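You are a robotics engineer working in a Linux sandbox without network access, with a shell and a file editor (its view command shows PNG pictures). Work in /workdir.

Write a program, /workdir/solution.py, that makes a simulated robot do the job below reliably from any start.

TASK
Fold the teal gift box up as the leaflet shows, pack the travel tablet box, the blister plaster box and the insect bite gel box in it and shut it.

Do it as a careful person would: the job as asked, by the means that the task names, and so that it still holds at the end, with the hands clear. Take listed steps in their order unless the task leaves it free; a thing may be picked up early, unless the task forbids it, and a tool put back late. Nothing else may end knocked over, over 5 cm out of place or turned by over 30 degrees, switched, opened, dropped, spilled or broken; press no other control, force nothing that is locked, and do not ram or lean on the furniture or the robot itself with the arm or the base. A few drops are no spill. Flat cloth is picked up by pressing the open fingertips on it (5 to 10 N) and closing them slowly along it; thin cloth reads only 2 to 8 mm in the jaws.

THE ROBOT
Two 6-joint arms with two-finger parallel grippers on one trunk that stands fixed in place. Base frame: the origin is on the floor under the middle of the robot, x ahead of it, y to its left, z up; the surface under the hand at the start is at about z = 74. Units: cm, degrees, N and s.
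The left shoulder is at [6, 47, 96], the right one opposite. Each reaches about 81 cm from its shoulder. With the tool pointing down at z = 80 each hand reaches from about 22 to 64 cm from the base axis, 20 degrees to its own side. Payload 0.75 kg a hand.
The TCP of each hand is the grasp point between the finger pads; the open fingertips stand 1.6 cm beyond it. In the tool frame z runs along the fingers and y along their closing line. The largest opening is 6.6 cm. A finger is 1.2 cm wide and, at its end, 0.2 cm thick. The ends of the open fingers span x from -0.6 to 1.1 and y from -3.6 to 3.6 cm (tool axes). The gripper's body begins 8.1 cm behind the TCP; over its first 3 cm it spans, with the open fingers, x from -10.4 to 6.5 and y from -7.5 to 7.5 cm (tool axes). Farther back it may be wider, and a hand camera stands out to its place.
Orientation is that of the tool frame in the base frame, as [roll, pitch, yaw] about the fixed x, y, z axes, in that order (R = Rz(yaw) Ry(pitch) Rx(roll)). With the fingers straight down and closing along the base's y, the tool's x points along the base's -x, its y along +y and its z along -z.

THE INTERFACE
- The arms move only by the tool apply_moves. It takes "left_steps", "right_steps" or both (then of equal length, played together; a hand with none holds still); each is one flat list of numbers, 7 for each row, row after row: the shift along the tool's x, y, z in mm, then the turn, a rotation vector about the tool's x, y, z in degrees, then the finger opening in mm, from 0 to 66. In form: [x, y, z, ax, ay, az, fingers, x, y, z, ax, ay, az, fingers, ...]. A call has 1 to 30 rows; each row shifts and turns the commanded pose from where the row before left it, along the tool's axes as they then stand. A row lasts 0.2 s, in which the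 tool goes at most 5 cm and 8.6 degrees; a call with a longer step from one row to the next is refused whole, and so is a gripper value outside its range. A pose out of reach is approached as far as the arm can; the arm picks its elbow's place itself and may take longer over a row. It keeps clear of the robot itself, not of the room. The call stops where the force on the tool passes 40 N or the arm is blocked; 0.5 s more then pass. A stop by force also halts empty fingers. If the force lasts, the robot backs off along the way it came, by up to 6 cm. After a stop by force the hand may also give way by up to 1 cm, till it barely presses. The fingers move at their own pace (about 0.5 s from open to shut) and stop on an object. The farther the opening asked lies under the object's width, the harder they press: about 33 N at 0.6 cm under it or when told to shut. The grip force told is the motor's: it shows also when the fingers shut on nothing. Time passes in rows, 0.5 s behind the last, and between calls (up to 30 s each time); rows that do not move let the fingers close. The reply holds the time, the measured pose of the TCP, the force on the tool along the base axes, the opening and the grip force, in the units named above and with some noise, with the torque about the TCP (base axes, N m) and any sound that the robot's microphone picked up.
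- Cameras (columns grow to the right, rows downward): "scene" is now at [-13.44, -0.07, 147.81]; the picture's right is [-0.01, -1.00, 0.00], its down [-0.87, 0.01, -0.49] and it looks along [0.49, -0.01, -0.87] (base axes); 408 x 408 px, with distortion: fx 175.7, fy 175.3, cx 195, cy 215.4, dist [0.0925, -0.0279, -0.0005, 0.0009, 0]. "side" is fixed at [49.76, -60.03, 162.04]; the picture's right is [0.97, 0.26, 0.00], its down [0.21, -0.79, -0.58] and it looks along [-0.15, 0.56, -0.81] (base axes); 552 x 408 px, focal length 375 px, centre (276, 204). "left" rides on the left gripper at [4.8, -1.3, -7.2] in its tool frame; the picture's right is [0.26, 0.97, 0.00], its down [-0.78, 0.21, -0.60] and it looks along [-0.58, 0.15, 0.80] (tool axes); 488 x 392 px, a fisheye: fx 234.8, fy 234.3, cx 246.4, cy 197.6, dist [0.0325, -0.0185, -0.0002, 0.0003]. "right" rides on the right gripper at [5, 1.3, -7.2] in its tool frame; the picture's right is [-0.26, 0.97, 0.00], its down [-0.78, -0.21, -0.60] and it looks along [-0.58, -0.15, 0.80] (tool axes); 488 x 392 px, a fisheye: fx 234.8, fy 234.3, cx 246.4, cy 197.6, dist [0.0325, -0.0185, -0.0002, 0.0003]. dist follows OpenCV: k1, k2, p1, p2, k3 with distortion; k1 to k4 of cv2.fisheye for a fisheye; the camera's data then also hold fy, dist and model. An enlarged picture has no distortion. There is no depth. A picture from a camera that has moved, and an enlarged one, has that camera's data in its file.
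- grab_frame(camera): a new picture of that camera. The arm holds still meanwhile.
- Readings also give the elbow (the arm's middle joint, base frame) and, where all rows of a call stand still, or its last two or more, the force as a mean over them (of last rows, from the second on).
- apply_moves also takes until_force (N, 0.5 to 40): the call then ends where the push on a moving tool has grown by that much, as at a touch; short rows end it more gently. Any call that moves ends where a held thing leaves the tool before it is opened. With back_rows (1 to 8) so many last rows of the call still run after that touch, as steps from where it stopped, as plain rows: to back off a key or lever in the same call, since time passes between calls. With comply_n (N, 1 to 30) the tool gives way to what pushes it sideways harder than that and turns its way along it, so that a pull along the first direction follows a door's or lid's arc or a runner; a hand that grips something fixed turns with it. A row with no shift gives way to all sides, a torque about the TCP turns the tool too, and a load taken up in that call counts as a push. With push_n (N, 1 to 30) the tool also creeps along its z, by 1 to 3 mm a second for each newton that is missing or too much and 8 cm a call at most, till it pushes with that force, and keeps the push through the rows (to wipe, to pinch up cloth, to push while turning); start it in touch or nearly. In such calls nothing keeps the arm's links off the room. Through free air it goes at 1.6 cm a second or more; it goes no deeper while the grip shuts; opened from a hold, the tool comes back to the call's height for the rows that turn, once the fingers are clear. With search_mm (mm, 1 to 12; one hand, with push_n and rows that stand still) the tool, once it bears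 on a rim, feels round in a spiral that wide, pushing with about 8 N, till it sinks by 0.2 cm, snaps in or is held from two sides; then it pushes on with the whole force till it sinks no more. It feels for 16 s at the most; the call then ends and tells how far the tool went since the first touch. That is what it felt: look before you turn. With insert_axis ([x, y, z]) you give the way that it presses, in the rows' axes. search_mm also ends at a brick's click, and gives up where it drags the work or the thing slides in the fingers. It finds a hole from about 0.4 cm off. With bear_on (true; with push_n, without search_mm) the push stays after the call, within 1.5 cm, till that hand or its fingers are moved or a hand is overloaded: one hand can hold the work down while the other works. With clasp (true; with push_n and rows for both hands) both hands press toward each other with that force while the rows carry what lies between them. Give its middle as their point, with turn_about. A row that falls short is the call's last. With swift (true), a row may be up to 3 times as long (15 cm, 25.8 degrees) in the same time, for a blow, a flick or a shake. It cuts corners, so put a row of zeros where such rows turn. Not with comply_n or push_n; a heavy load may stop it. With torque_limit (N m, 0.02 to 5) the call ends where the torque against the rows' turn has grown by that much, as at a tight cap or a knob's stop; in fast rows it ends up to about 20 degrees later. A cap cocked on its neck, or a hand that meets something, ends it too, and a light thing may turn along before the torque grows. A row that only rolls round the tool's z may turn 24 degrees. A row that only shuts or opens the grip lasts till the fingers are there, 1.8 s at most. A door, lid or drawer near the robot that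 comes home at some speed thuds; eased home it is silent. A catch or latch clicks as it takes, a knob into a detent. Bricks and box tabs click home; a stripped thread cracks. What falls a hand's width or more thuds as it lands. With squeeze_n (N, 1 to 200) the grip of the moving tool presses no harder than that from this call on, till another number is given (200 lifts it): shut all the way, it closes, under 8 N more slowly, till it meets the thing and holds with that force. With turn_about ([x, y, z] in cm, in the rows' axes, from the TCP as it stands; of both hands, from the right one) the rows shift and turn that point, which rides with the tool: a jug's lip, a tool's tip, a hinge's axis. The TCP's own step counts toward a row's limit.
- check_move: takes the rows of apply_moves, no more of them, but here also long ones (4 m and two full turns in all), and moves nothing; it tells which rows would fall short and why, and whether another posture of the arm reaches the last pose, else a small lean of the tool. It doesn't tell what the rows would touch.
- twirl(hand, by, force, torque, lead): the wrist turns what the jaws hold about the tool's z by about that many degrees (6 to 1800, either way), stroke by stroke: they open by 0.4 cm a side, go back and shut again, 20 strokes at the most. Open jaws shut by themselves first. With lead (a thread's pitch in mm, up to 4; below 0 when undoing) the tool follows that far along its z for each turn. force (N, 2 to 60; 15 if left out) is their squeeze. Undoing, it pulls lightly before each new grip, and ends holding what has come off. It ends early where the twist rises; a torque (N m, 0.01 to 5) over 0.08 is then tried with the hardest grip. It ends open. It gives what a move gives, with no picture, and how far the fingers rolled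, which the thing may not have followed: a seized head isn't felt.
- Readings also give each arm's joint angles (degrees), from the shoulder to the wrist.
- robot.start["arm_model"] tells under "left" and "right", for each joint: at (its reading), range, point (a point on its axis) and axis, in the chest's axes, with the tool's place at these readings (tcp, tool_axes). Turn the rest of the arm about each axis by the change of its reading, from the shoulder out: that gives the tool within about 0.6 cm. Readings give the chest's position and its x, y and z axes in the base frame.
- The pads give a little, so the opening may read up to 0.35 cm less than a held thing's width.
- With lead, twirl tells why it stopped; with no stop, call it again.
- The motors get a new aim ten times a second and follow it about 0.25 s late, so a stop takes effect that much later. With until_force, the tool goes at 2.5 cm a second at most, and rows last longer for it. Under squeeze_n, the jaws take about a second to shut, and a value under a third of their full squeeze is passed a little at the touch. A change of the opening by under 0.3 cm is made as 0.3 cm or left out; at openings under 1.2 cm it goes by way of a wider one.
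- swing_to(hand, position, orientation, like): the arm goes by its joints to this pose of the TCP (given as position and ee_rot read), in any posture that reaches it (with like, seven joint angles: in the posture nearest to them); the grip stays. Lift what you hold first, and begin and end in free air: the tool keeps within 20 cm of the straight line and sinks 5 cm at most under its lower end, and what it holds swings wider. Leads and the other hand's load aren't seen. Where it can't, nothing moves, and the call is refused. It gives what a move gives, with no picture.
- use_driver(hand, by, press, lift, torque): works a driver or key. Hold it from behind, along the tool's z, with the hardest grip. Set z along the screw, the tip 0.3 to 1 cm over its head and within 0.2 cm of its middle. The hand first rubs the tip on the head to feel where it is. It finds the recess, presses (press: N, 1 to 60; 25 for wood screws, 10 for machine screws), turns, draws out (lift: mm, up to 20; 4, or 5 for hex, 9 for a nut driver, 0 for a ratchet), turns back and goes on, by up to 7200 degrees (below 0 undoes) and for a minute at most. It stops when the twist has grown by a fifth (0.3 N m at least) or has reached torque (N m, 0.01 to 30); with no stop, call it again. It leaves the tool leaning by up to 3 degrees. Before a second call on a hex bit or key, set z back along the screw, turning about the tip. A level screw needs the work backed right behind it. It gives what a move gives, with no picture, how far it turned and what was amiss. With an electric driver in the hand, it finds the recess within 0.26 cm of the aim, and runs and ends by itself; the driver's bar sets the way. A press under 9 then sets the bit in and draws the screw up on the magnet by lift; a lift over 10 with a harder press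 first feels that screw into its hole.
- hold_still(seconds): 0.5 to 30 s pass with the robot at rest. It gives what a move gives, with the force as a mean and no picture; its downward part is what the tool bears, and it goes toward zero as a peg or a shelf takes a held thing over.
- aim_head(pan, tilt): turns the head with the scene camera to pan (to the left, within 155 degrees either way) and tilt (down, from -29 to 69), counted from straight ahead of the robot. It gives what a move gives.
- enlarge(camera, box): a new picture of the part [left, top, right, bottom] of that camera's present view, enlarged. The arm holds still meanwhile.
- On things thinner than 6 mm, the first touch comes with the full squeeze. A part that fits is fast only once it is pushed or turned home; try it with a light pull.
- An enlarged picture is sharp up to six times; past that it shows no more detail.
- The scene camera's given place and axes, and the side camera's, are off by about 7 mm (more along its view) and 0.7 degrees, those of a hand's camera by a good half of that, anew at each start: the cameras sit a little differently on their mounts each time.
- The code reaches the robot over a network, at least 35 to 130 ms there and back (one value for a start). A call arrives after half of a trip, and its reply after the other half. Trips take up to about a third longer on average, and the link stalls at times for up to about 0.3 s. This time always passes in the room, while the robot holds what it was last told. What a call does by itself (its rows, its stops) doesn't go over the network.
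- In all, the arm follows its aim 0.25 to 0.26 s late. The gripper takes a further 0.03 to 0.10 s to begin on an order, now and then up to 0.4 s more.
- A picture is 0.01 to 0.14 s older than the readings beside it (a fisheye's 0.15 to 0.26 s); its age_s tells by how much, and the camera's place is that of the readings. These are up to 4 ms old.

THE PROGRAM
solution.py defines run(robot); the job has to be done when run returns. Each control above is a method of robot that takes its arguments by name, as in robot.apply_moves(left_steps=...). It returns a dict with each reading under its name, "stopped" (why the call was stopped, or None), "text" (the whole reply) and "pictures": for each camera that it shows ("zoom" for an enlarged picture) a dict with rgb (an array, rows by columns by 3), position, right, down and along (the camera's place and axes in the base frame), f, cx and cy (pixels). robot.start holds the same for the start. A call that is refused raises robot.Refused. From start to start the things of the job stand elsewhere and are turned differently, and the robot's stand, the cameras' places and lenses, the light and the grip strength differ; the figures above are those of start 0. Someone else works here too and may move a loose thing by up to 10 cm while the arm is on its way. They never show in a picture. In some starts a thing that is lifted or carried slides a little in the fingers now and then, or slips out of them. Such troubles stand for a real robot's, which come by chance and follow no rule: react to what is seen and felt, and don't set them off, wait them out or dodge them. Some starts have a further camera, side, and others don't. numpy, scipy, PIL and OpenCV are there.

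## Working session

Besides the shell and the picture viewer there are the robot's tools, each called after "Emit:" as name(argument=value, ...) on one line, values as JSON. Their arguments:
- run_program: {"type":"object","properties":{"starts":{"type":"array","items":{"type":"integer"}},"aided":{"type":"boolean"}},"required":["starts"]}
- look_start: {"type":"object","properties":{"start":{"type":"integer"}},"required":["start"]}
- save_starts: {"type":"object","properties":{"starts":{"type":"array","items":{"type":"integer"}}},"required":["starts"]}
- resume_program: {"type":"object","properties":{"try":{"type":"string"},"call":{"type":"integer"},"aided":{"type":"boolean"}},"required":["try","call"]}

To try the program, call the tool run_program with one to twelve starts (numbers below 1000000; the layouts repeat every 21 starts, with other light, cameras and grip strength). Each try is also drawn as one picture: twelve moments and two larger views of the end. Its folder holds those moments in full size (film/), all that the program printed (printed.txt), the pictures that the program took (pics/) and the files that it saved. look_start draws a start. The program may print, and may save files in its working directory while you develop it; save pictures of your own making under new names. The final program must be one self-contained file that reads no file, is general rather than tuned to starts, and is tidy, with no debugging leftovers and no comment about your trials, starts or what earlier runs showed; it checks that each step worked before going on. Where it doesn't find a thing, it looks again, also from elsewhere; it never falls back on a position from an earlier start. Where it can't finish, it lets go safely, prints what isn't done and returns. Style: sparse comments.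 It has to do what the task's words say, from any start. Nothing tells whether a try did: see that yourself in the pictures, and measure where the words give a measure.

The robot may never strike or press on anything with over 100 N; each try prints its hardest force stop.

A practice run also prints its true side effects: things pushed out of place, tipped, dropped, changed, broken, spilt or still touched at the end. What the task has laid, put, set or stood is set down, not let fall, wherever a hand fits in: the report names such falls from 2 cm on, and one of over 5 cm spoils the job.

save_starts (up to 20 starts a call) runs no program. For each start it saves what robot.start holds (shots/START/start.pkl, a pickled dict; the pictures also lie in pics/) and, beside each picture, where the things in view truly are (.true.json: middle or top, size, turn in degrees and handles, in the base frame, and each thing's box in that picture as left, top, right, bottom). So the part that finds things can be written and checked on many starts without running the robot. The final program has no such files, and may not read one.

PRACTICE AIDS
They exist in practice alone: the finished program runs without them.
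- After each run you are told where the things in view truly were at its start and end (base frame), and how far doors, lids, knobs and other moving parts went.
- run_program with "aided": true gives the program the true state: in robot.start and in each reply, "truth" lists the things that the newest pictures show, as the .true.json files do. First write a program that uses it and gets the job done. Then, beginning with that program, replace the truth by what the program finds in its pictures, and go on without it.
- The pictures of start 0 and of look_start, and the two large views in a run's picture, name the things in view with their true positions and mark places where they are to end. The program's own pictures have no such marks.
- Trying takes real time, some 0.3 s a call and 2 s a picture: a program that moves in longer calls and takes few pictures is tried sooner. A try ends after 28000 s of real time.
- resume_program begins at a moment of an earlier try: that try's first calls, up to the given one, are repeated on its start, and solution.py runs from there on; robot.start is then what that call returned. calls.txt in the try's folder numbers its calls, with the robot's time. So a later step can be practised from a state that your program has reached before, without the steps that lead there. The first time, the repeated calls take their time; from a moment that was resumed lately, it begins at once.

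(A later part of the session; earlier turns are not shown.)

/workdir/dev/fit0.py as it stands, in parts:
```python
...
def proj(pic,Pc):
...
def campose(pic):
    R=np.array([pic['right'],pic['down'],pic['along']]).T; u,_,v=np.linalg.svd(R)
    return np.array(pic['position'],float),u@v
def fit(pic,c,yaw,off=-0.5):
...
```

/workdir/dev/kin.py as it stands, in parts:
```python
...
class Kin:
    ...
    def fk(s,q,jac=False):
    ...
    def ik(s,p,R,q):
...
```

View /workdir/v/a.png

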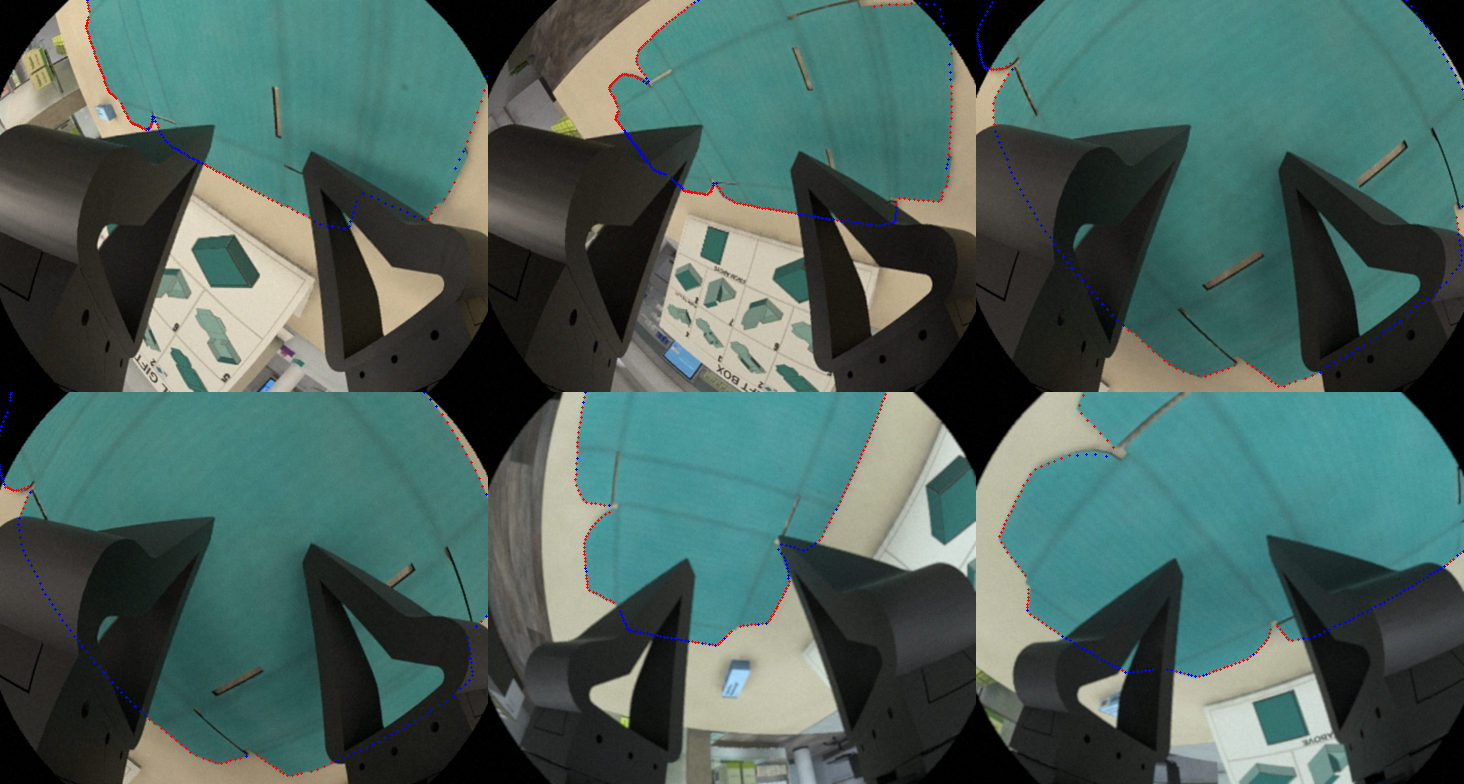

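```bash
cd /workdir; cat > dev/an1.py <<'E'
import sys; sys.path.insert(0,'dev')
from fit0 import *
from kin import *
import pickle, collections
from scipy.optimize import least_squares
np.set_printoptions(precision=2,suppress=True,linewidth=200)
def torques(K,q):
    p,R,Jm,P=K.fk(q,True); A=Jm[3:].T
    ms=[(1,0.79,P[1]+(P[2]-P[1])*0.68),(2,0.32,P[2]+(P[3]-P[2])*0.53),(3,0.41,P[3]+(P[4]-P[3])*0.5),(4,0.115,P[4]+(P[5]-P[4])*0.45),(5,0.6,p-R[:,2]*10-R[:,0]*0.8)]
    return np.array([sum(A[j]@np.cross((c-P[j])/100,[0,0,-9.81*m]) for k,m,c in ms if k>=j) for j in range(6)])
for run in ['005_start2','005_start9']:
  d=pickle.load(open(f'runs/{run}/log.pkl','rb'))
  for h in ['left','right']:
    K=Kin(d['start']['arm_model'][h]); D=[]; prev=None; sg=np.zeros(6)
    for e in d['log']:
        if e['h']!=h: continue
        q=np.array(e['r'][h+'_joint angles'])[J]
        if prev is not None: sg=np.where(abs(q-prev)>0.3,np.sign(q-prev),sg)
        prev=q
        if e['pic'] is None: continue
        T={t['name']:t for t in e['r']['truth']}; b=T['teal gift box']
        c=np.array(b['centre']); c[2]=74.15
        f=fit(e['pic'],c,-172.07 if run=='005_start2' else 169.9)
        if f is None or f['n']<70: continue
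        pr=np.array(e['r'][h+'_position']); Rr=Rot.from_euler('xyz',e['r'][h+'_ee_rot'],degrees=True).as_matrix()
        q=K.ik(pr,Rr,q); t0,R0=campose(e['pic'])
        D.append((q,Rr.T@(t0-pr),Rr.T@R0,f['t'],f['R'],sg.copy(),torques(K,q)))
    print(run,h,len(D),D[0][1])
    for mode in range(4):
        def res(x,pr=True):
            out=[]
            for q,tc,Rc,t,R,sg,tau in D:
                p,Rt=K.fk(q+x[:6]+(x[12:18]*sg if mode==1 else 0)+(x[12:18]*np.tanh(tau/0.03) if mode>=2 else 0)+(x[18:24]*sg*(abs(tau)<0.1) if mode==3 else 0))
                out.append(np.r_[(p+Rt@(tc+x[6:9])-t)/0.1,Rot.from_matrix(Rt@Rot.from_rotvec(x[9:12],degrees=True).as_matrix()@Rc@R.T).as_rotvec(degrees=True)/0.3])
            if not pr: return np.array(out)
            return np.r_[np.ravel(out),x/np.r_[[2]*6,[.3]*3,[.4]*3,[1]*12]]
        s=least_squares(res,np.zeros(24),loss='soft_l1'); r=res(s.x,False)
        print(' ',mode,'off',s.x[:6],'cam',s.x[6:12],'b',s.x[12:],'rms mm',r[:,:3].std(0),'deg',r[:,3:].std(0)*.3)
E
python3 dev/an1.py
```

```text
005_start2 left 10 [ 4.97 -1.34 -7.35]
  0 off [-0.22 -0.14  0.3   0.29 -0.6  -1.35] cam [-0.84 -0.3   0.56  0.2   0.32  0.09] b [0. 0. 0. 0. 0. 0. 0. 0. 0. 0. 0. 0.] rms mm [1.63 0.68 0.56] deg [0.14 0.4  0.16]
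  1 off [-0.17  0.01  0.29  0.32 -0.66 -1.42] cam [-0.82 -0.35  0.43  0.27  0.28  0.09] b [-0.08 -0.12 -0.2  -0.17 -0.05  0.    0.    0.    0.    0.    0.    0.  ] rms mm [1.53 0.73 0.49] deg [0.12 0.38 0.16]
  2 off [-0.22 -0.13  0.29  0.35 -0.58 -1.03] cam [-0.86 -0.3   0.57  0.15  0.26  0.08] b [ 0.   -0.03  0.07 -0.09 -0.03 -0.77  0.    0.    0.    0.    0.    0.  ] rms mm [1.64 0.68 0.56] deg [0.15 0.36 0.15]
  3 off [-0.14  0.08  0.07  0.34 -0.58 -1.05] cam [-0.84 -0.27  0.43  0.13  0.24  0.08] b [-0.    0.02  0.02 -0.09 -0.06 -0.59 -0.06 -0.   -0.    0.1  -0.02  0.09] rms mm [1.7  0.64 0.55] deg [0.14 0.33 0.17]
005_start2 right 19 [ 4.92  1.23 -7.19]
  0 off [-1.13  0.21 -0.85  3.5   0.95 -0.88] cam [ 0.36 -0.21 -0.02 -0.48 -0.47  0.  ] b [0. 0. 0. 0. 0. 0. 0. 0. 0. 0. 0. 0.] rms mm [1.47 2.11 0.99] deg [0.36 0.23 0.25]
  1 off [-1.14  0.25 -0.86  3.52  0.94 -0.91] cam [ 0.37 -0.2  -0.04 -0.48 -0.48  0.  ] b [-0.05 -0.05 -0.02 -0.04 -0.01 -0.02  0.    0.    0.    0.    0.    0.  ] rms mm [1.54 1.96 0.99] deg [0.34 0.23 0.25]
  2 off [-1.18  0.11 -0.7   3.53  1.09 -0.97] cam [ 0.37 -0.2   0.05 -0.51 -0.54 -0.  ] b [-0.    0.03 -0.17  0.24  0.04  0.66  0.    0.    0.    0.    0.    0.  ] rms mm [1.45 2.07 0.9 ] deg [0.32 0.24 0.23]
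  3 off [-1.17  0.13 -0.69  3.55  1.07 -1.  ] cam [ 0.37 -0.19  0.03 -0.5  -0.55 -0.  ] b [ 0.    0.03 -0.17  0.24  0.02  0.68 -0.05 -0.   -0.    0.02 -0.02 -0.03] rms mm [1.48 1.93 0.91] deg [0.32 0.24 0.23]
005_start9 left 16 [ 4.91 -1.38 -7.38]
  0 off [-0.24 -0.38  0.8  -0.35 -0.75  0.78] cam [-0.59 -0.13  0.69 -0.3   0.08  0.  ] b [0. 0. 0. 0. 0. 0. 0. 0. 0. 0. 0. 0.] rms mm [0.88 1.98 1.42] deg [0.18 0.34 0.43]
  1 off [-0.24 -0.28  0.68 -0.43 -0.76  0.79] cam [-0.56 -0.12  0.65 -0.29  0.12  0.  ] b [ 0.01 -0.01 -0.04 -0.05 -0.06 -0.26  0.    0.    0.    0.    0.    0.  ] rms mm [0.86 1.91 1.41] deg [0.19 0.33 0.39]
  2 off [-0.22 -0.18  0.44 -0.48 -0.75  0.7 ] cam [-0.53 -0.1   0.64 -0.27  0.17  0.  ] b [-0.   -0.05  0.11  0.11  0.    0.74  0.    0.    0.    0.    0.    0.  ] rms mm [0.86 1.91 1.4 ] deg [0.19 0.34 0.34]
  3 off [-0.22 -0.15  0.41 -0.49 -0.74  0.71] cam [-0.52 -0.1   0.63 -0.28  0.18  0.  ] b [-0.   -0.04  0.1   0.11 -0.    0.63 -0.    0.   -0.   -0.2  -0.04 -0.11] rms mm [0.9  1.87 1.4 ] deg [0.2  0.32 0.34]
005_start9 right 16 [ 4.92  1.29 -7.21]
  0 off [ 0.48  0.39 -0.3  -0.57 -1.04  4.2 ] cam [-0.43 -0.66  0.49 -0.55 -0.39  0.11] b [0. 0. 0. 0. 0. 0. 0. 0. 0. 0. 0. 0.] rms mm [1.3  2.45 1.8 ] deg [0.42 0.27 0.25]
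  1 off [ 0.5   0.49 -0.37 -0.63 -1.05  4.22] cam [-0.45 -0.68  0.46 -0.56 -0.43  0.11] b [-0.02 -0.09 -0.1  -0.16  0.05  0.01  0.    0.    0.    0.    0.    0.  ] rms mm [1.16 2.41 1.82] deg [0.41 0.26 0.24]
  2 off [ 0.46  0.24 -0.22 -0.57 -1.1   4.14] cam [-0.43 -0.65  0.56 -0.54 -0.4   0.11] b [-0.    0.06 -0.05  0.15  0.19  0.7   0.    0.    0.    0.    0.    0.  ] rms mm [1.3  2.5  1.73] deg [0.4  0.26 0.22]
  3 off [ 0.47  0.26 -0.25 -0.58 -1.11  4.15] cam [-0.42 -0.66  0.56 -0.51 -0.4   0.11] b [ 0.    0.06 -0.06  0.11  0.2   0.71 -0.01 -0.   -0.   -0.18  0.02  0.  ] rms mm [1.29 2.38 1.73] deg [0.44 0.24 0.21]
```

```bash
cd /workdir; cat > solution.py <<'E'
import numpy as np, pickle
from scipy.spatial.transform import Rotation as Rot
DOWN=np.diag([-1.,1,-1])
def run(robot):
    log=[]
    robot.swing_to(hand='right',position=[35,-40,100],orientation=[180,0,180])
    pic=robot.start['pictures']['scene']
    P=np.array([30.,12,100]); d=P-pic['position']; d/=np.linalg.norm(d)
    x=-d; z=np.array([0,0,-1.]); z-=x*(z@x); z/=np.linalg.norm(z); R0=np.array([x,np.cross(z,x),z]).T
    for yaw,g in ((0,30),(90,30),(-90,0),(0,0)):
        R=R0@Rot.from_euler('z',yaw,degrees=True).as_matrix()
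        try: r=robot.swing_to(hand='left',position=list(P),orientation=list(Rot.from_matrix(R).as_euler('xyz',degrees=True)))
        except robot.Refused as e: print(e); continue
        r=robot.apply_moves(left_steps=[0,0,0,0,0,0,g]*3)
        for back,s in ((3,17),(9,40)):
            v=np.array(r['left_position'])-R[:,2]*back-pic['position']
            u=pic['cx']+pic['f']*(v@pic['right'])/(v@pic['along']); w=pic['cy']+pic['f']*(v@pic['down'])/(v@pic['along'])
            z=robot.enlarge(camera='scene',box=[int(u-s),int(w-s),int(u+s),int(w+s)])
            log.append((dict(r),z['pictures']['zoom']))
    for g in (66,50,35,20,10,0):
        r=robot.apply_moves(left_steps=[0,0,0,0,0,0,g]*3,right_steps=[0,0,0,0,0,0,g]*3)
        print(r['left_width'],r['right_width'])
        for h in ('left','right'):
            log.append((dict(r),robot.grab_frame(camera=h)['pictures'][h]))
    pickle.dump(log,open('log.pkl','wb'))
E
```

```text
(no output)
```

Emit:
run_program(starts=[2])

```text
start 2: the program ran to its end; ended at 25 s after 35 calls; force stops 0; side effects: none; picture: runs/006_start2/film.png
truly, at the start (base frame, cm): teal gift box middle [46.1, -2.9, 74.1], turned -172.0 degrees; travel tablet box middle [46.4, 24.7, 74.9], turned -97.0 degrees; teal gift box inside top [46.1, -3.1, 74.3], turned -172.0 degrees; blister plaster box middle [56.5, 35.1, 74.8], turned 12.0 degrees; insect bite gel box middle [62.9, -39.7, 75.0], turned 103.0 degrees; teal gift box inner wall middle [43.9, 12.4, 74.1], turned to 0.0 degrees (shut 90.0, open 0.0); teal gift box wall top middle [44.3, 9.8, 74.1], turned to -0.0 degrees (shut 90.0, open 0.0); teal gift box front wall middle [44.7, 7.1, 74.1], turned to -0.0 degrees (shut 90.0, open 0.0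); teal gift box right front ear middle [33.7, 5.7, 74.1], turned to -0.0 degrees (shut 90.0, open 0.0); teal gift box left front ear middle [55.6, 8.8, 74.1], turned to -0.0 degrees (shut 90.0, open 0.0); teal gift box right back ear middle [36.5, -14.4, 74.1], turned to 0.0 degrees (shut 90.0, open 0.0); teal gift box right side middle [35.1, -4.4, 74.1], turned to 0.0 degrees (shut 90.0, open 0.0); teal gift box right lid wing middle [38.9, -24.0, 74.1], turned to 0.0 degrees (shut 90.0, open 0.0); teal gift box back wall middle [47.4, -12.9, 74.1], turned to -0.0 degrees (shut 90.0, open 0.0); teal gift box left side middle [57.0, -1.4, 74.1], turned to 0.0 degrees (shut 90.0, open 0.0); teal gift box lid middle [48.8, -22.4, 74.1], turned to 0.0 degrees (shut 90.0, open 0.0)
truly, at the end (base frame, cm): teal gift box middle [46.1, -2.9, 74.1], turned -172.0 degrees; travel tablet box middle [46.4, 24.7, 74.9], turned -97.0 degrees; teal gift box inside top [46.1, -3.1, 74.3], turned -172.0 degrees; blister plaster box middle [56.5, 35.1, 74.8], turned 12.0 degrees; insect bite gel box middle [62.9, -39.7, 75.0], turned 103.0 degrees; teal gift box right front ear middle [33.7, 5.7, 74.1], turned to -0.0 degrees (shut 90.0, open 0.0); teal gift box inner wall middle [43.9, 12.4, 74.1], turned to 0.0 degrees (shut 90.0, open 0.0); teal gift box wall top middle [44.3, 9.8, 74.1], turned to -0.0 degrees (shut 90.0, open 0.0); teal gift box front wall middle [44.7, 7.1, 74.1], turned to -0.0 degrees (shut 90.0, open 0.0); teal gift box right lid wing middle [38.9, -24.0, 74.1], turned to 0.0 degrees (shut 90.0, open 0.0); teal gift box lid flap middle [50.0, -31.4, 74.1], turned to 0.0 degrees (shut 90.0, open 0.0); teal gift box right side middle [35.1, -4.4, 74.1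], turned to 0.0 degrees (shut 90.0, open 0.0); teal gift box lid middle [48.8, -22.4, 74.1], turned to 0.0 degrees (shut 90.0, open 0.0); teal gift box right back ear middle [36.5, -14.4, 74.1], turned to 0.0 degrees (shut 90.0, open 0.0); teal gift box left front ear middle [55.6, 8.8, 74.1], turned to -0.0 degrees (shut 90.0, open 0.0); teal gift box back wall middle [47.4, -12.9, 74.1], turned to -0.0 degrees (shut 90.0, open 0.0)
truly, parts that move: teal gift box inner wall turns from 90 (shut) to 0 (open) degrees: 0 at the start, 0 to 0 on the way, 0 at the end; teal gift box wall top turns from 90 (shut) to 0 (open) degrees: -0 at the start, -0 to -0 on the way, -0 at the end; teal gift box front wall turns from 90 (shut) to 0 (open) degrees: -0 at the start, -0 to -0 on the way, -0 at the end; teal gift box right front ear turns from 90 (shut) to 0 (open) degrees: -0 at the start, -0 to -0 on the way, -0 at the end; teal gift box left front ear turns from 90 (shut) to 0 (open) degrees: -0 at the start, -0 to -0 on the way, -0 at the end; teal gift box right back ear turns from 90 (shut) to 0 (open) degrees: 0 at the start, 0 to 0 on the way, 0 at the end; teal gift box right side turns from 90 (shut) to 0 (open) degrees: 0 at the start, 0 to 0 on the way, 0 at the end; teal gift box right lid wing turns from 90 (shut) to 0 (open) degrees: 0 at the start, 0 to 0 on the way, 0 at the end
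6.6 6.6
4.99 4.99
3.48 3.5
1.99 1.99
0.98 1.01
0.0 0.0
```

```bash
cd /workdir; python3 - <<'E'
import pickle, numpy as np, cv2, glob
from scipy.spatial.transform import Rotation as Rot
log=pickle.load(open(sorted(glob.glob('runs/*/log.pkl'))[-1],'rb'))
ims=[]
for i,(r,p) in enumerate(log[:-12]):
    im=(255*(p['rgb'][...,::-1]/255.)**0.55).astype('u1'); im=cv2.resize(im,None,fx=1,fy=1,interpolation=cv2.INTER_CUBIC)
    R=Rot.from_euler('xyz',r['left_ee_rot'],degrees=True).as_matrix(); t=np.array(r['left_position'])
    ax=0 if abs(R[:,0]@p['along'])<0.5 else 1
    st=1 if i%2==0 else 2
    for a in range(-12,13,st):
        for z in range(-24,3,st):
            v=t+R[:,ax]*a+R[:,2]*z-p['position']
            u=p['cx']+p['f']*(v@p['right'])/(v@p['along']); w=p['cy']+p['f']*(v@p['down'])/(v@p['along'])
            cv2.circle(im,(int(u),int(w)),2 if (a==0 and z==0) else 1,(0,0,255) if (a==0 or z==0) else ((0,255,0) if a>0 else (255,0,0)),-1)
    cv2.putText(im,'xy'[ax],(5,20),0,0.7,(0,0,255),2)
    ims.append(im)
print(len(ims))
cv2.imwrite('v/a.png',np.vstack([np.hstack(ims[0::2]),np.hstack(ims[1::2])]))
E
```

```text
8
```

View /workdir/v/a.png

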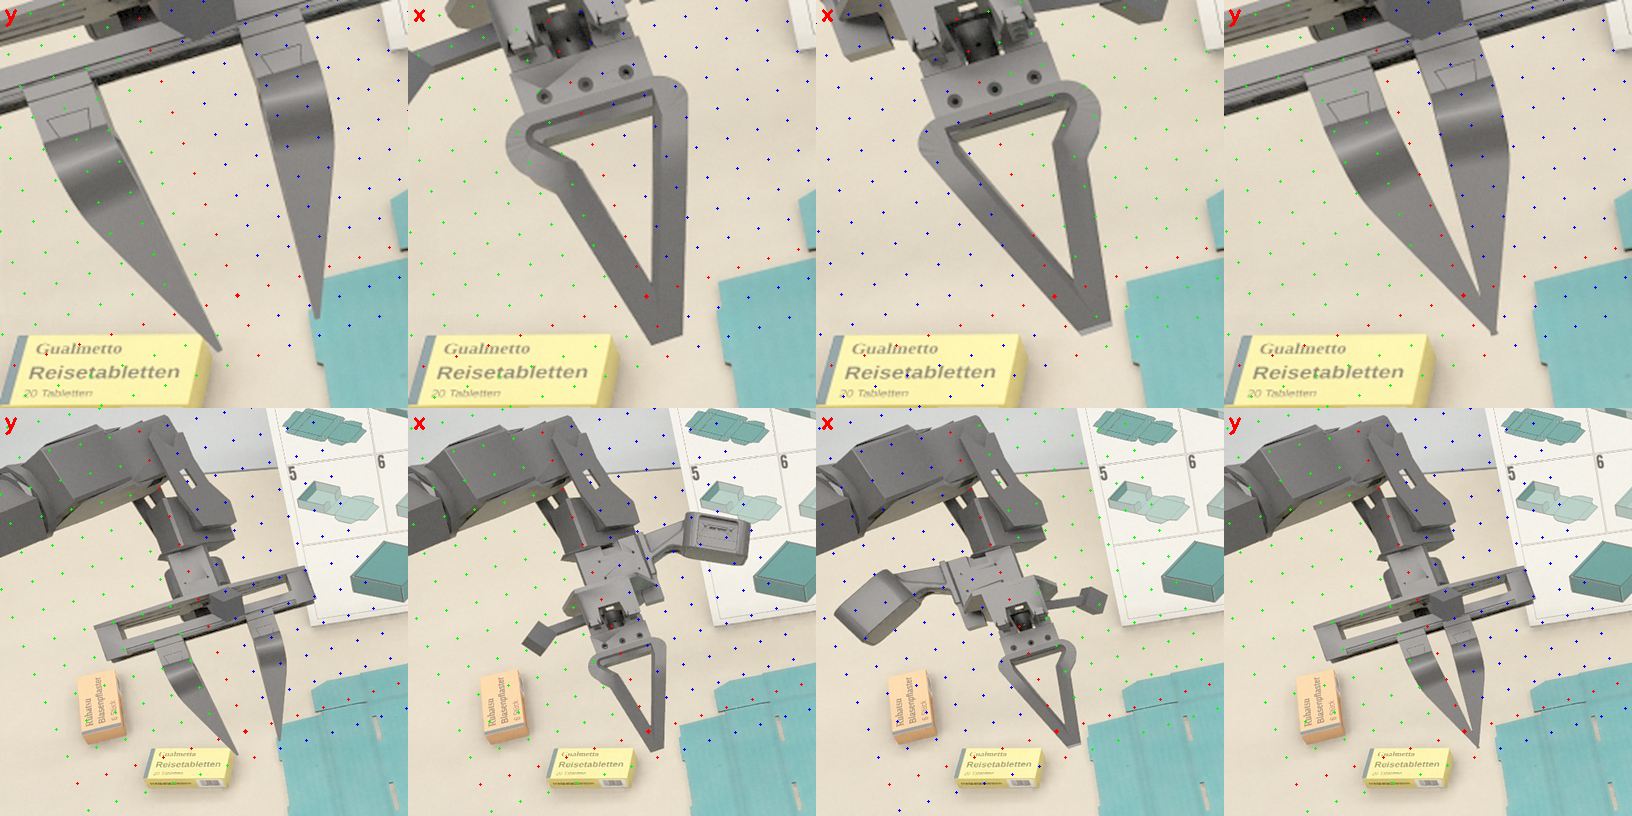

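```bash
cd /workdir; cat > dev/an2.py <<'E'
import sys; sys.path.insert(0,'dev')
from kin import *
import pickle
np.set_printoptions(precision=3,suppress=True,linewidth=200)
def torques(K,q):
    p,R,Jm,P=K.fk(q,True); A=Jm[3:].T
    ms=[(1,0.79,P[1]+(P[2]-P[1])*0.68),(2,0.32,P[2]+(P[3]-P[2])*0.53),(3,0.41,P[3]+(P[4]-P[3])*0.5),(4,0.115,P[4]+(P[5]-P[4])*0.45),(5,0.6,p-R[:,2]*10-R[:,0]*0.8)]
    return np.array([sum(A[j]@np.cross((c-P[j])/100,[0,0,-9.81*m]) for k,m,c in ms if k>=j) for j in range(6)])
for run in ['005_start2','005_start9']:
  d=pickle.load(open(f'runs/{run}/log.pkl','rb'))
  for h in ['left','right']:
    K=Kin(d['start']['arm_model'][h]); prev=None; X=[]
    for e in d['log']:
        if e['h']!=h: continue
        q=np.array(e['r'][h+'_joint angles'])[J]
        pr=np.array(e['r'][h+'_position']); Rr=Rot.from_euler('xyz',e['r'][h+'_ee_rot'],degrees=True).as_matrix()
        q=K.ik(pr,Rr,q); qc=K.ik(e['p'],e['R'],q)
        Jm=K.fk(q,True)[2]; tau_ext=(Jm[:3].T*180/np.pi/100)@e['r'][h+'_contact_force']+Jm[3:].T@e['r'][h+'_torque']
        if prev is not None:
            p0,R0=prev; w=Rot.from_matrix(R0.T@e['R']).as_rotvec()
            qb=K.ik(e['p']+(p0-e['p'])*0.15,e['R']@Rot.from_rotvec(-w*0.15).as_matrix(),qc)
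            X.append((q-qc,np.sign(qc-qb)*(abs(q-qprev)>0.5)*(np.sign(qc-qb)==np.sign(q-qprev)),torques(K,q),tau_ext))
        prev=(e['p'],e['R']); qprev=q
    X=np.array(X); print(run,h)
    for j in range(6):
        e,s,t,te=X[:,:,j].T; ok=s!=0
        A=np.c_[t,-s,-s*abs(t)][ok]; x=np.linalg.solve(A.T@A+1e-4*np.eye(3),A.T@e[ok]); r=e[ok]-A@x
        B=np.c_[e,t]; y=np.linalg.lstsq(B,te,rcond=None)[0]
        print('  j',j,'n',ok.sum(),'tau',t.min().round(2),t.max().round(2),'c,f,mu',x,'rms',r.std().round(2),' | text=Kp*e+a*tau',y*[57.3,1],(te-B@y).std().round(2))
E
python3 dev/an2.py
```

```text
005_start2 left
  j 0 n 17 tau 0.0 0.0 c,f,mu [0.    0.185 0.   ] rms 0.07  | text=Kp*e+a*tau [243.623   0.   ] 1.49
  j 1 n 18 tau 6.69 9.25 c,f,mu [0.189 0.667 0.08 ] rms 0.24  | text=Kp*e+a*tau [-16.873   0.137] 1.56
  j 2 n 22 tau 2.65 3.49 c,f,mu [0.178 0.324 0.104] rms 0.52  | text=Kp*e+a*tau [255.109  -0.777] 2.67
  j 3 n 23 tau -0.33 -0.09 c,f,mu [ 0.659  0.408 -0.986] rms 0.27  | text=Kp*e+a*tau [3.399 0.025] 0.31
  j 4 n 23 tau -0.06 0.25 c,f,mu [-1.086  0.228 -0.509] rms 0.31  | text=Kp*e+a*tau [-273.908   -9.174] 3.0
  j 5 n 24 tau 0.01 0.03 c,f,mu [-7.71   0.072 11.909] rms 0.26  | text=Kp*e+a*tau [-1.936 -0.891] 0.05
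005_start2 right
  j 0 n 23 tau 0.0 0.0 c,f,mu [0.    0.112 0.   ] rms 0.07  | text=Kp*e+a*tau [159.255   0.   ] 0.94
  j 1 n 20 tau 6.64 9.18 c,f,mu [0.186 0.256 0.115] rms 0.21  | text=Kp*e+a*tau [3.033 0.082] 1.58
  j 2 n 29 tau 2.78 3.59 c,f,mu [ 0.169  1.789 -0.437] rms 0.44  | text=Kp*e+a*tau [253.779  -0.495] 2.84
  j 3 n 25 tau -0.29 0.14 c,f,mu [1.827 0.078 0.195] rms 0.27  | text=Kp*e+a*tau [8.21  0.116] 0.21
  j 4 n 26 tau -0.03 0.38 c,f,mu [0.25  0.156 0.153] rms 0.33  | text=Kp*e+a*tau [-65.695   4.233] 2.63
  j 5 n 29 tau -0.01 0.02 c,f,mu [10.789  0.077  6.575] rms 0.31  | text=Kp*e+a*tau [ 1.714 -1.174] 0.06
005_start9 left
  j 0 n 18 tau 0.0 0.0 c,f,mu [0.    0.121 0.   ] rms 0.07  | text=Kp*e+a*tau [245.41   0.  ] 1.27
  j 1 n 15 tau 6.38 9.45 c,f,mu [ 0.18  -0.624  0.262] rms 0.38  | text=Kp*e+a*tau [-21.577   0.07 ] 1.93
  j 2 n 21 tau 2.55 3.57 c,f,mu [ 0.179 -1.671  0.802] rms 0.68  | text=Kp*e+a*tau [124.668  -0.861] 3.96
  j 3 n 24 tau -0.32 0.19 c,f,mu [ 0.365  0.542 -1.703] rms 0.47  | text=Kp*e+a*tau [ 2.15  -0.382] 0.36
  j 4 n 21 tau -0.11 0.21 c,f,mu [-0.724  0.29   2.079] rms 0.5  | text=Kp*e+a*tau [-179.415  -13.996] 3.29
  j 5 n 22 tau -0.01 0.03 c,f,mu [-11.282  -0.067  27.766] rms 0.43  | text=Kp*e+a*tau [-0.93  -1.029] 0.05
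005_start9 right
  j 0 n 21 tau 0.0 0.0 c,f,mu [0.   0.14 0.  ] rms 0.06  | text=Kp*e+a*tau [93.548  0.   ] 0.94
  j 1 n 20 tau 6.58 9.17 c,f,mu [0.174 0.574 0.081] rms 0.12  | text=Kp*e+a*tau [1.062 0.105] 1.84
  j 2 n 29 tau 2.76 3.57 c,f,mu [ 0.188  0.828 -0.114] rms 0.24  | text=Kp*e+a*tau [404.543  -1.131] 2.39
  j 3 n 27 tau -0.28 0.14 c,f,mu [ 0.767 -0.046  1.123] rms 0.33  | text=Kp*e+a*tau [3.086 0.348] 0.26
  j 4 n 28 tau -0.02 0.39 c,f,mu [-0.067  0.202  0.463] rms 0.21  | text=Kp*e+a*tau [-139.625    4.202] 2.8
  j 5 n 29 tau -0.01 0.02 c,f,mu [ 3.35   0.209 -8.663] rms 0.29  | text=Kp*e+a*tau [-0.275 -1.163] 0.05
```

```bash
cd /workdir; cat > dev/an3.py <<'E'
import sys; sys.path.insert(0,'dev')
from fit0 import *
import pickle, glob
np.set_printoptions(precision=2,suppress=True,linewidth=200)
def rays(pic,uv):
    m=np.stack([(uv[:,0]-pic['cx'])/pic['f'],(uv[:,1]-pic['cy'])/pic.get('fy',pic['f'])],1)
    if pic.get('model')=='fisheye':
        r=np.linalg.norm(m,axis=1)+1e-9; th=r.copy(); k=pic['dist']
        for _ in range(8): t2=th*th; th=r/(1+t2*(k[0]+t2*(k[1]+t2*(k[2]+t2*k[3]))))
        return np.c_[m*(np.sin(th)/r)[:,None],np.cos(th)]
    d=np.c_[m,np.ones(len(m))]; return d/np.linalg.norm(d,axis=1)[:,None]
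def tips(pic,r,h,dbg=None):
    t0,R0=campose(pic); pr=np.array(r[h+'_position']); Rr=Rot.from_euler('xyz',r[h+'_ee_rot'],degrees=True).as_matrix()
    tc=Rr.T@(t0-pr); Rc=Rr.T@R0; w=r[h+'_width']; out=[]
    g=pic['rgb'].max(2).astype('f4')
    for s in (-1,1):
        x,y=np.meshgrid(np.arange(-2,3.5,0.02),s*w/2+np.arange(-1.8,1.8,0.02))
        uv=proj(pic,(np.c_[x.ravel(),y.ravel(),np.full(x.size,1.6)]-tc)@Rc)-0.5
        G=cv2.remap(g,uv[:,0].reshape(x.shape).astype('f4'),uv[:,1].reshape(x.shape).astype('f4'),cv2.INTER_LINEAR)
        lo=np.percentile(G,10); hi=np.percentile(G[:,-60:],30); m=(G<(lo+hi)/2).astype('u1')
        n,lab,st,_=cv2.connectedComponentsWithStats(m); m=lab==1+st[1:,4].argmax()
        xm=x[m].max(); sel=m&(x>xm-0.05); out.append((xm,y[sel].mean()))
        if dbg is not None: dbg.append(cv2.circle(cv2.cvtColor(G.astype('u1'),cv2.COLOR_GRAY2BGR),(int((xm+2)/0.02),int((out[-1][1]-y.min())/0.02)),3,(0,0,255)))
    (x0,y0),(x1,y1)=out
    return tc,x0,x1,y0,y1,w
if __name__=='__main__':
  log=pickle.load(open('runs/006_start2/log.pkl','rb'))[-12:]
  dbg=[]
  for i,(r,p) in enumerate(log[:8]):
    h=['left','right'][i%2]; tc,x0,x1,y0,y1,w=tips(p,r,h,dbg); print(h,tc,np.array([x0,x1,y0,y1,y1-y0,w]))
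  cv2.imwrite('v/a.png',np.vstack([np.hstack(dbg[i:i+4]) for i in (0,4,8)]))
  X={'left':[],'right':[]}
  for d in glob.glob('shots/*'):
    s=pickle.load(open(d+'/start.pkl','rb'))
    for h in X:
        tc,x0,x1,y0,y1,w=tips(s['pictures'][h],s,h); X[h].append([*tc,(x0+x1)/2,x1-x0,(y0+y1)/2,y1-y0])
  for h in X: print(h,np.median(X[h],0),np.std(X[h],0))
E
python3 dev/an3.py
```

```text
left [ 4.94 -1.35 -7.39] [ 1.46  1.92 -2.23  1.56  3.8   6.6 ]
right [ 4.91  1.26 -7.17] [ 0.72  0.82 -3.34  3.39  6.73  6.6 ]
left [ 4.94 -1.35 -7.39] [ 1.5   2.12 -0.83  0.76  1.6   4.99]
right [ 4.92  1.28 -7.17] [ 0.74  0.84 -2.53  2.6   5.13  4.99]
left [ 4.94 -1.35 -7.39] [ 2.96  2.32 -2.65  0.    2.66  3.48]
right [ 4.91  1.28 -7.17] [ 0.74  0.78 -1.78  1.88  3.66  3.5 ]
left [ 4.94 -1.35 -7.39] [ 3.02  2.52 -2.72 -0.75  1.97  1.99]
right [ 4.91  1.28 -7.17] [ 0.74  0.76 -1.06  1.14  2.2   1.99]
left [ 4.94 -1.36 -7.38  0.94 -0.02 -0.06  7.04] [0.02 0.02 0.02 0.31 0.08 0.23 0.31]
right [ 4.92  1.25 -7.2   1.12  0.02 -0.02  6.8 ] [0.04 0.01 0.04 0.29 0.05 0.25 0.37]
```

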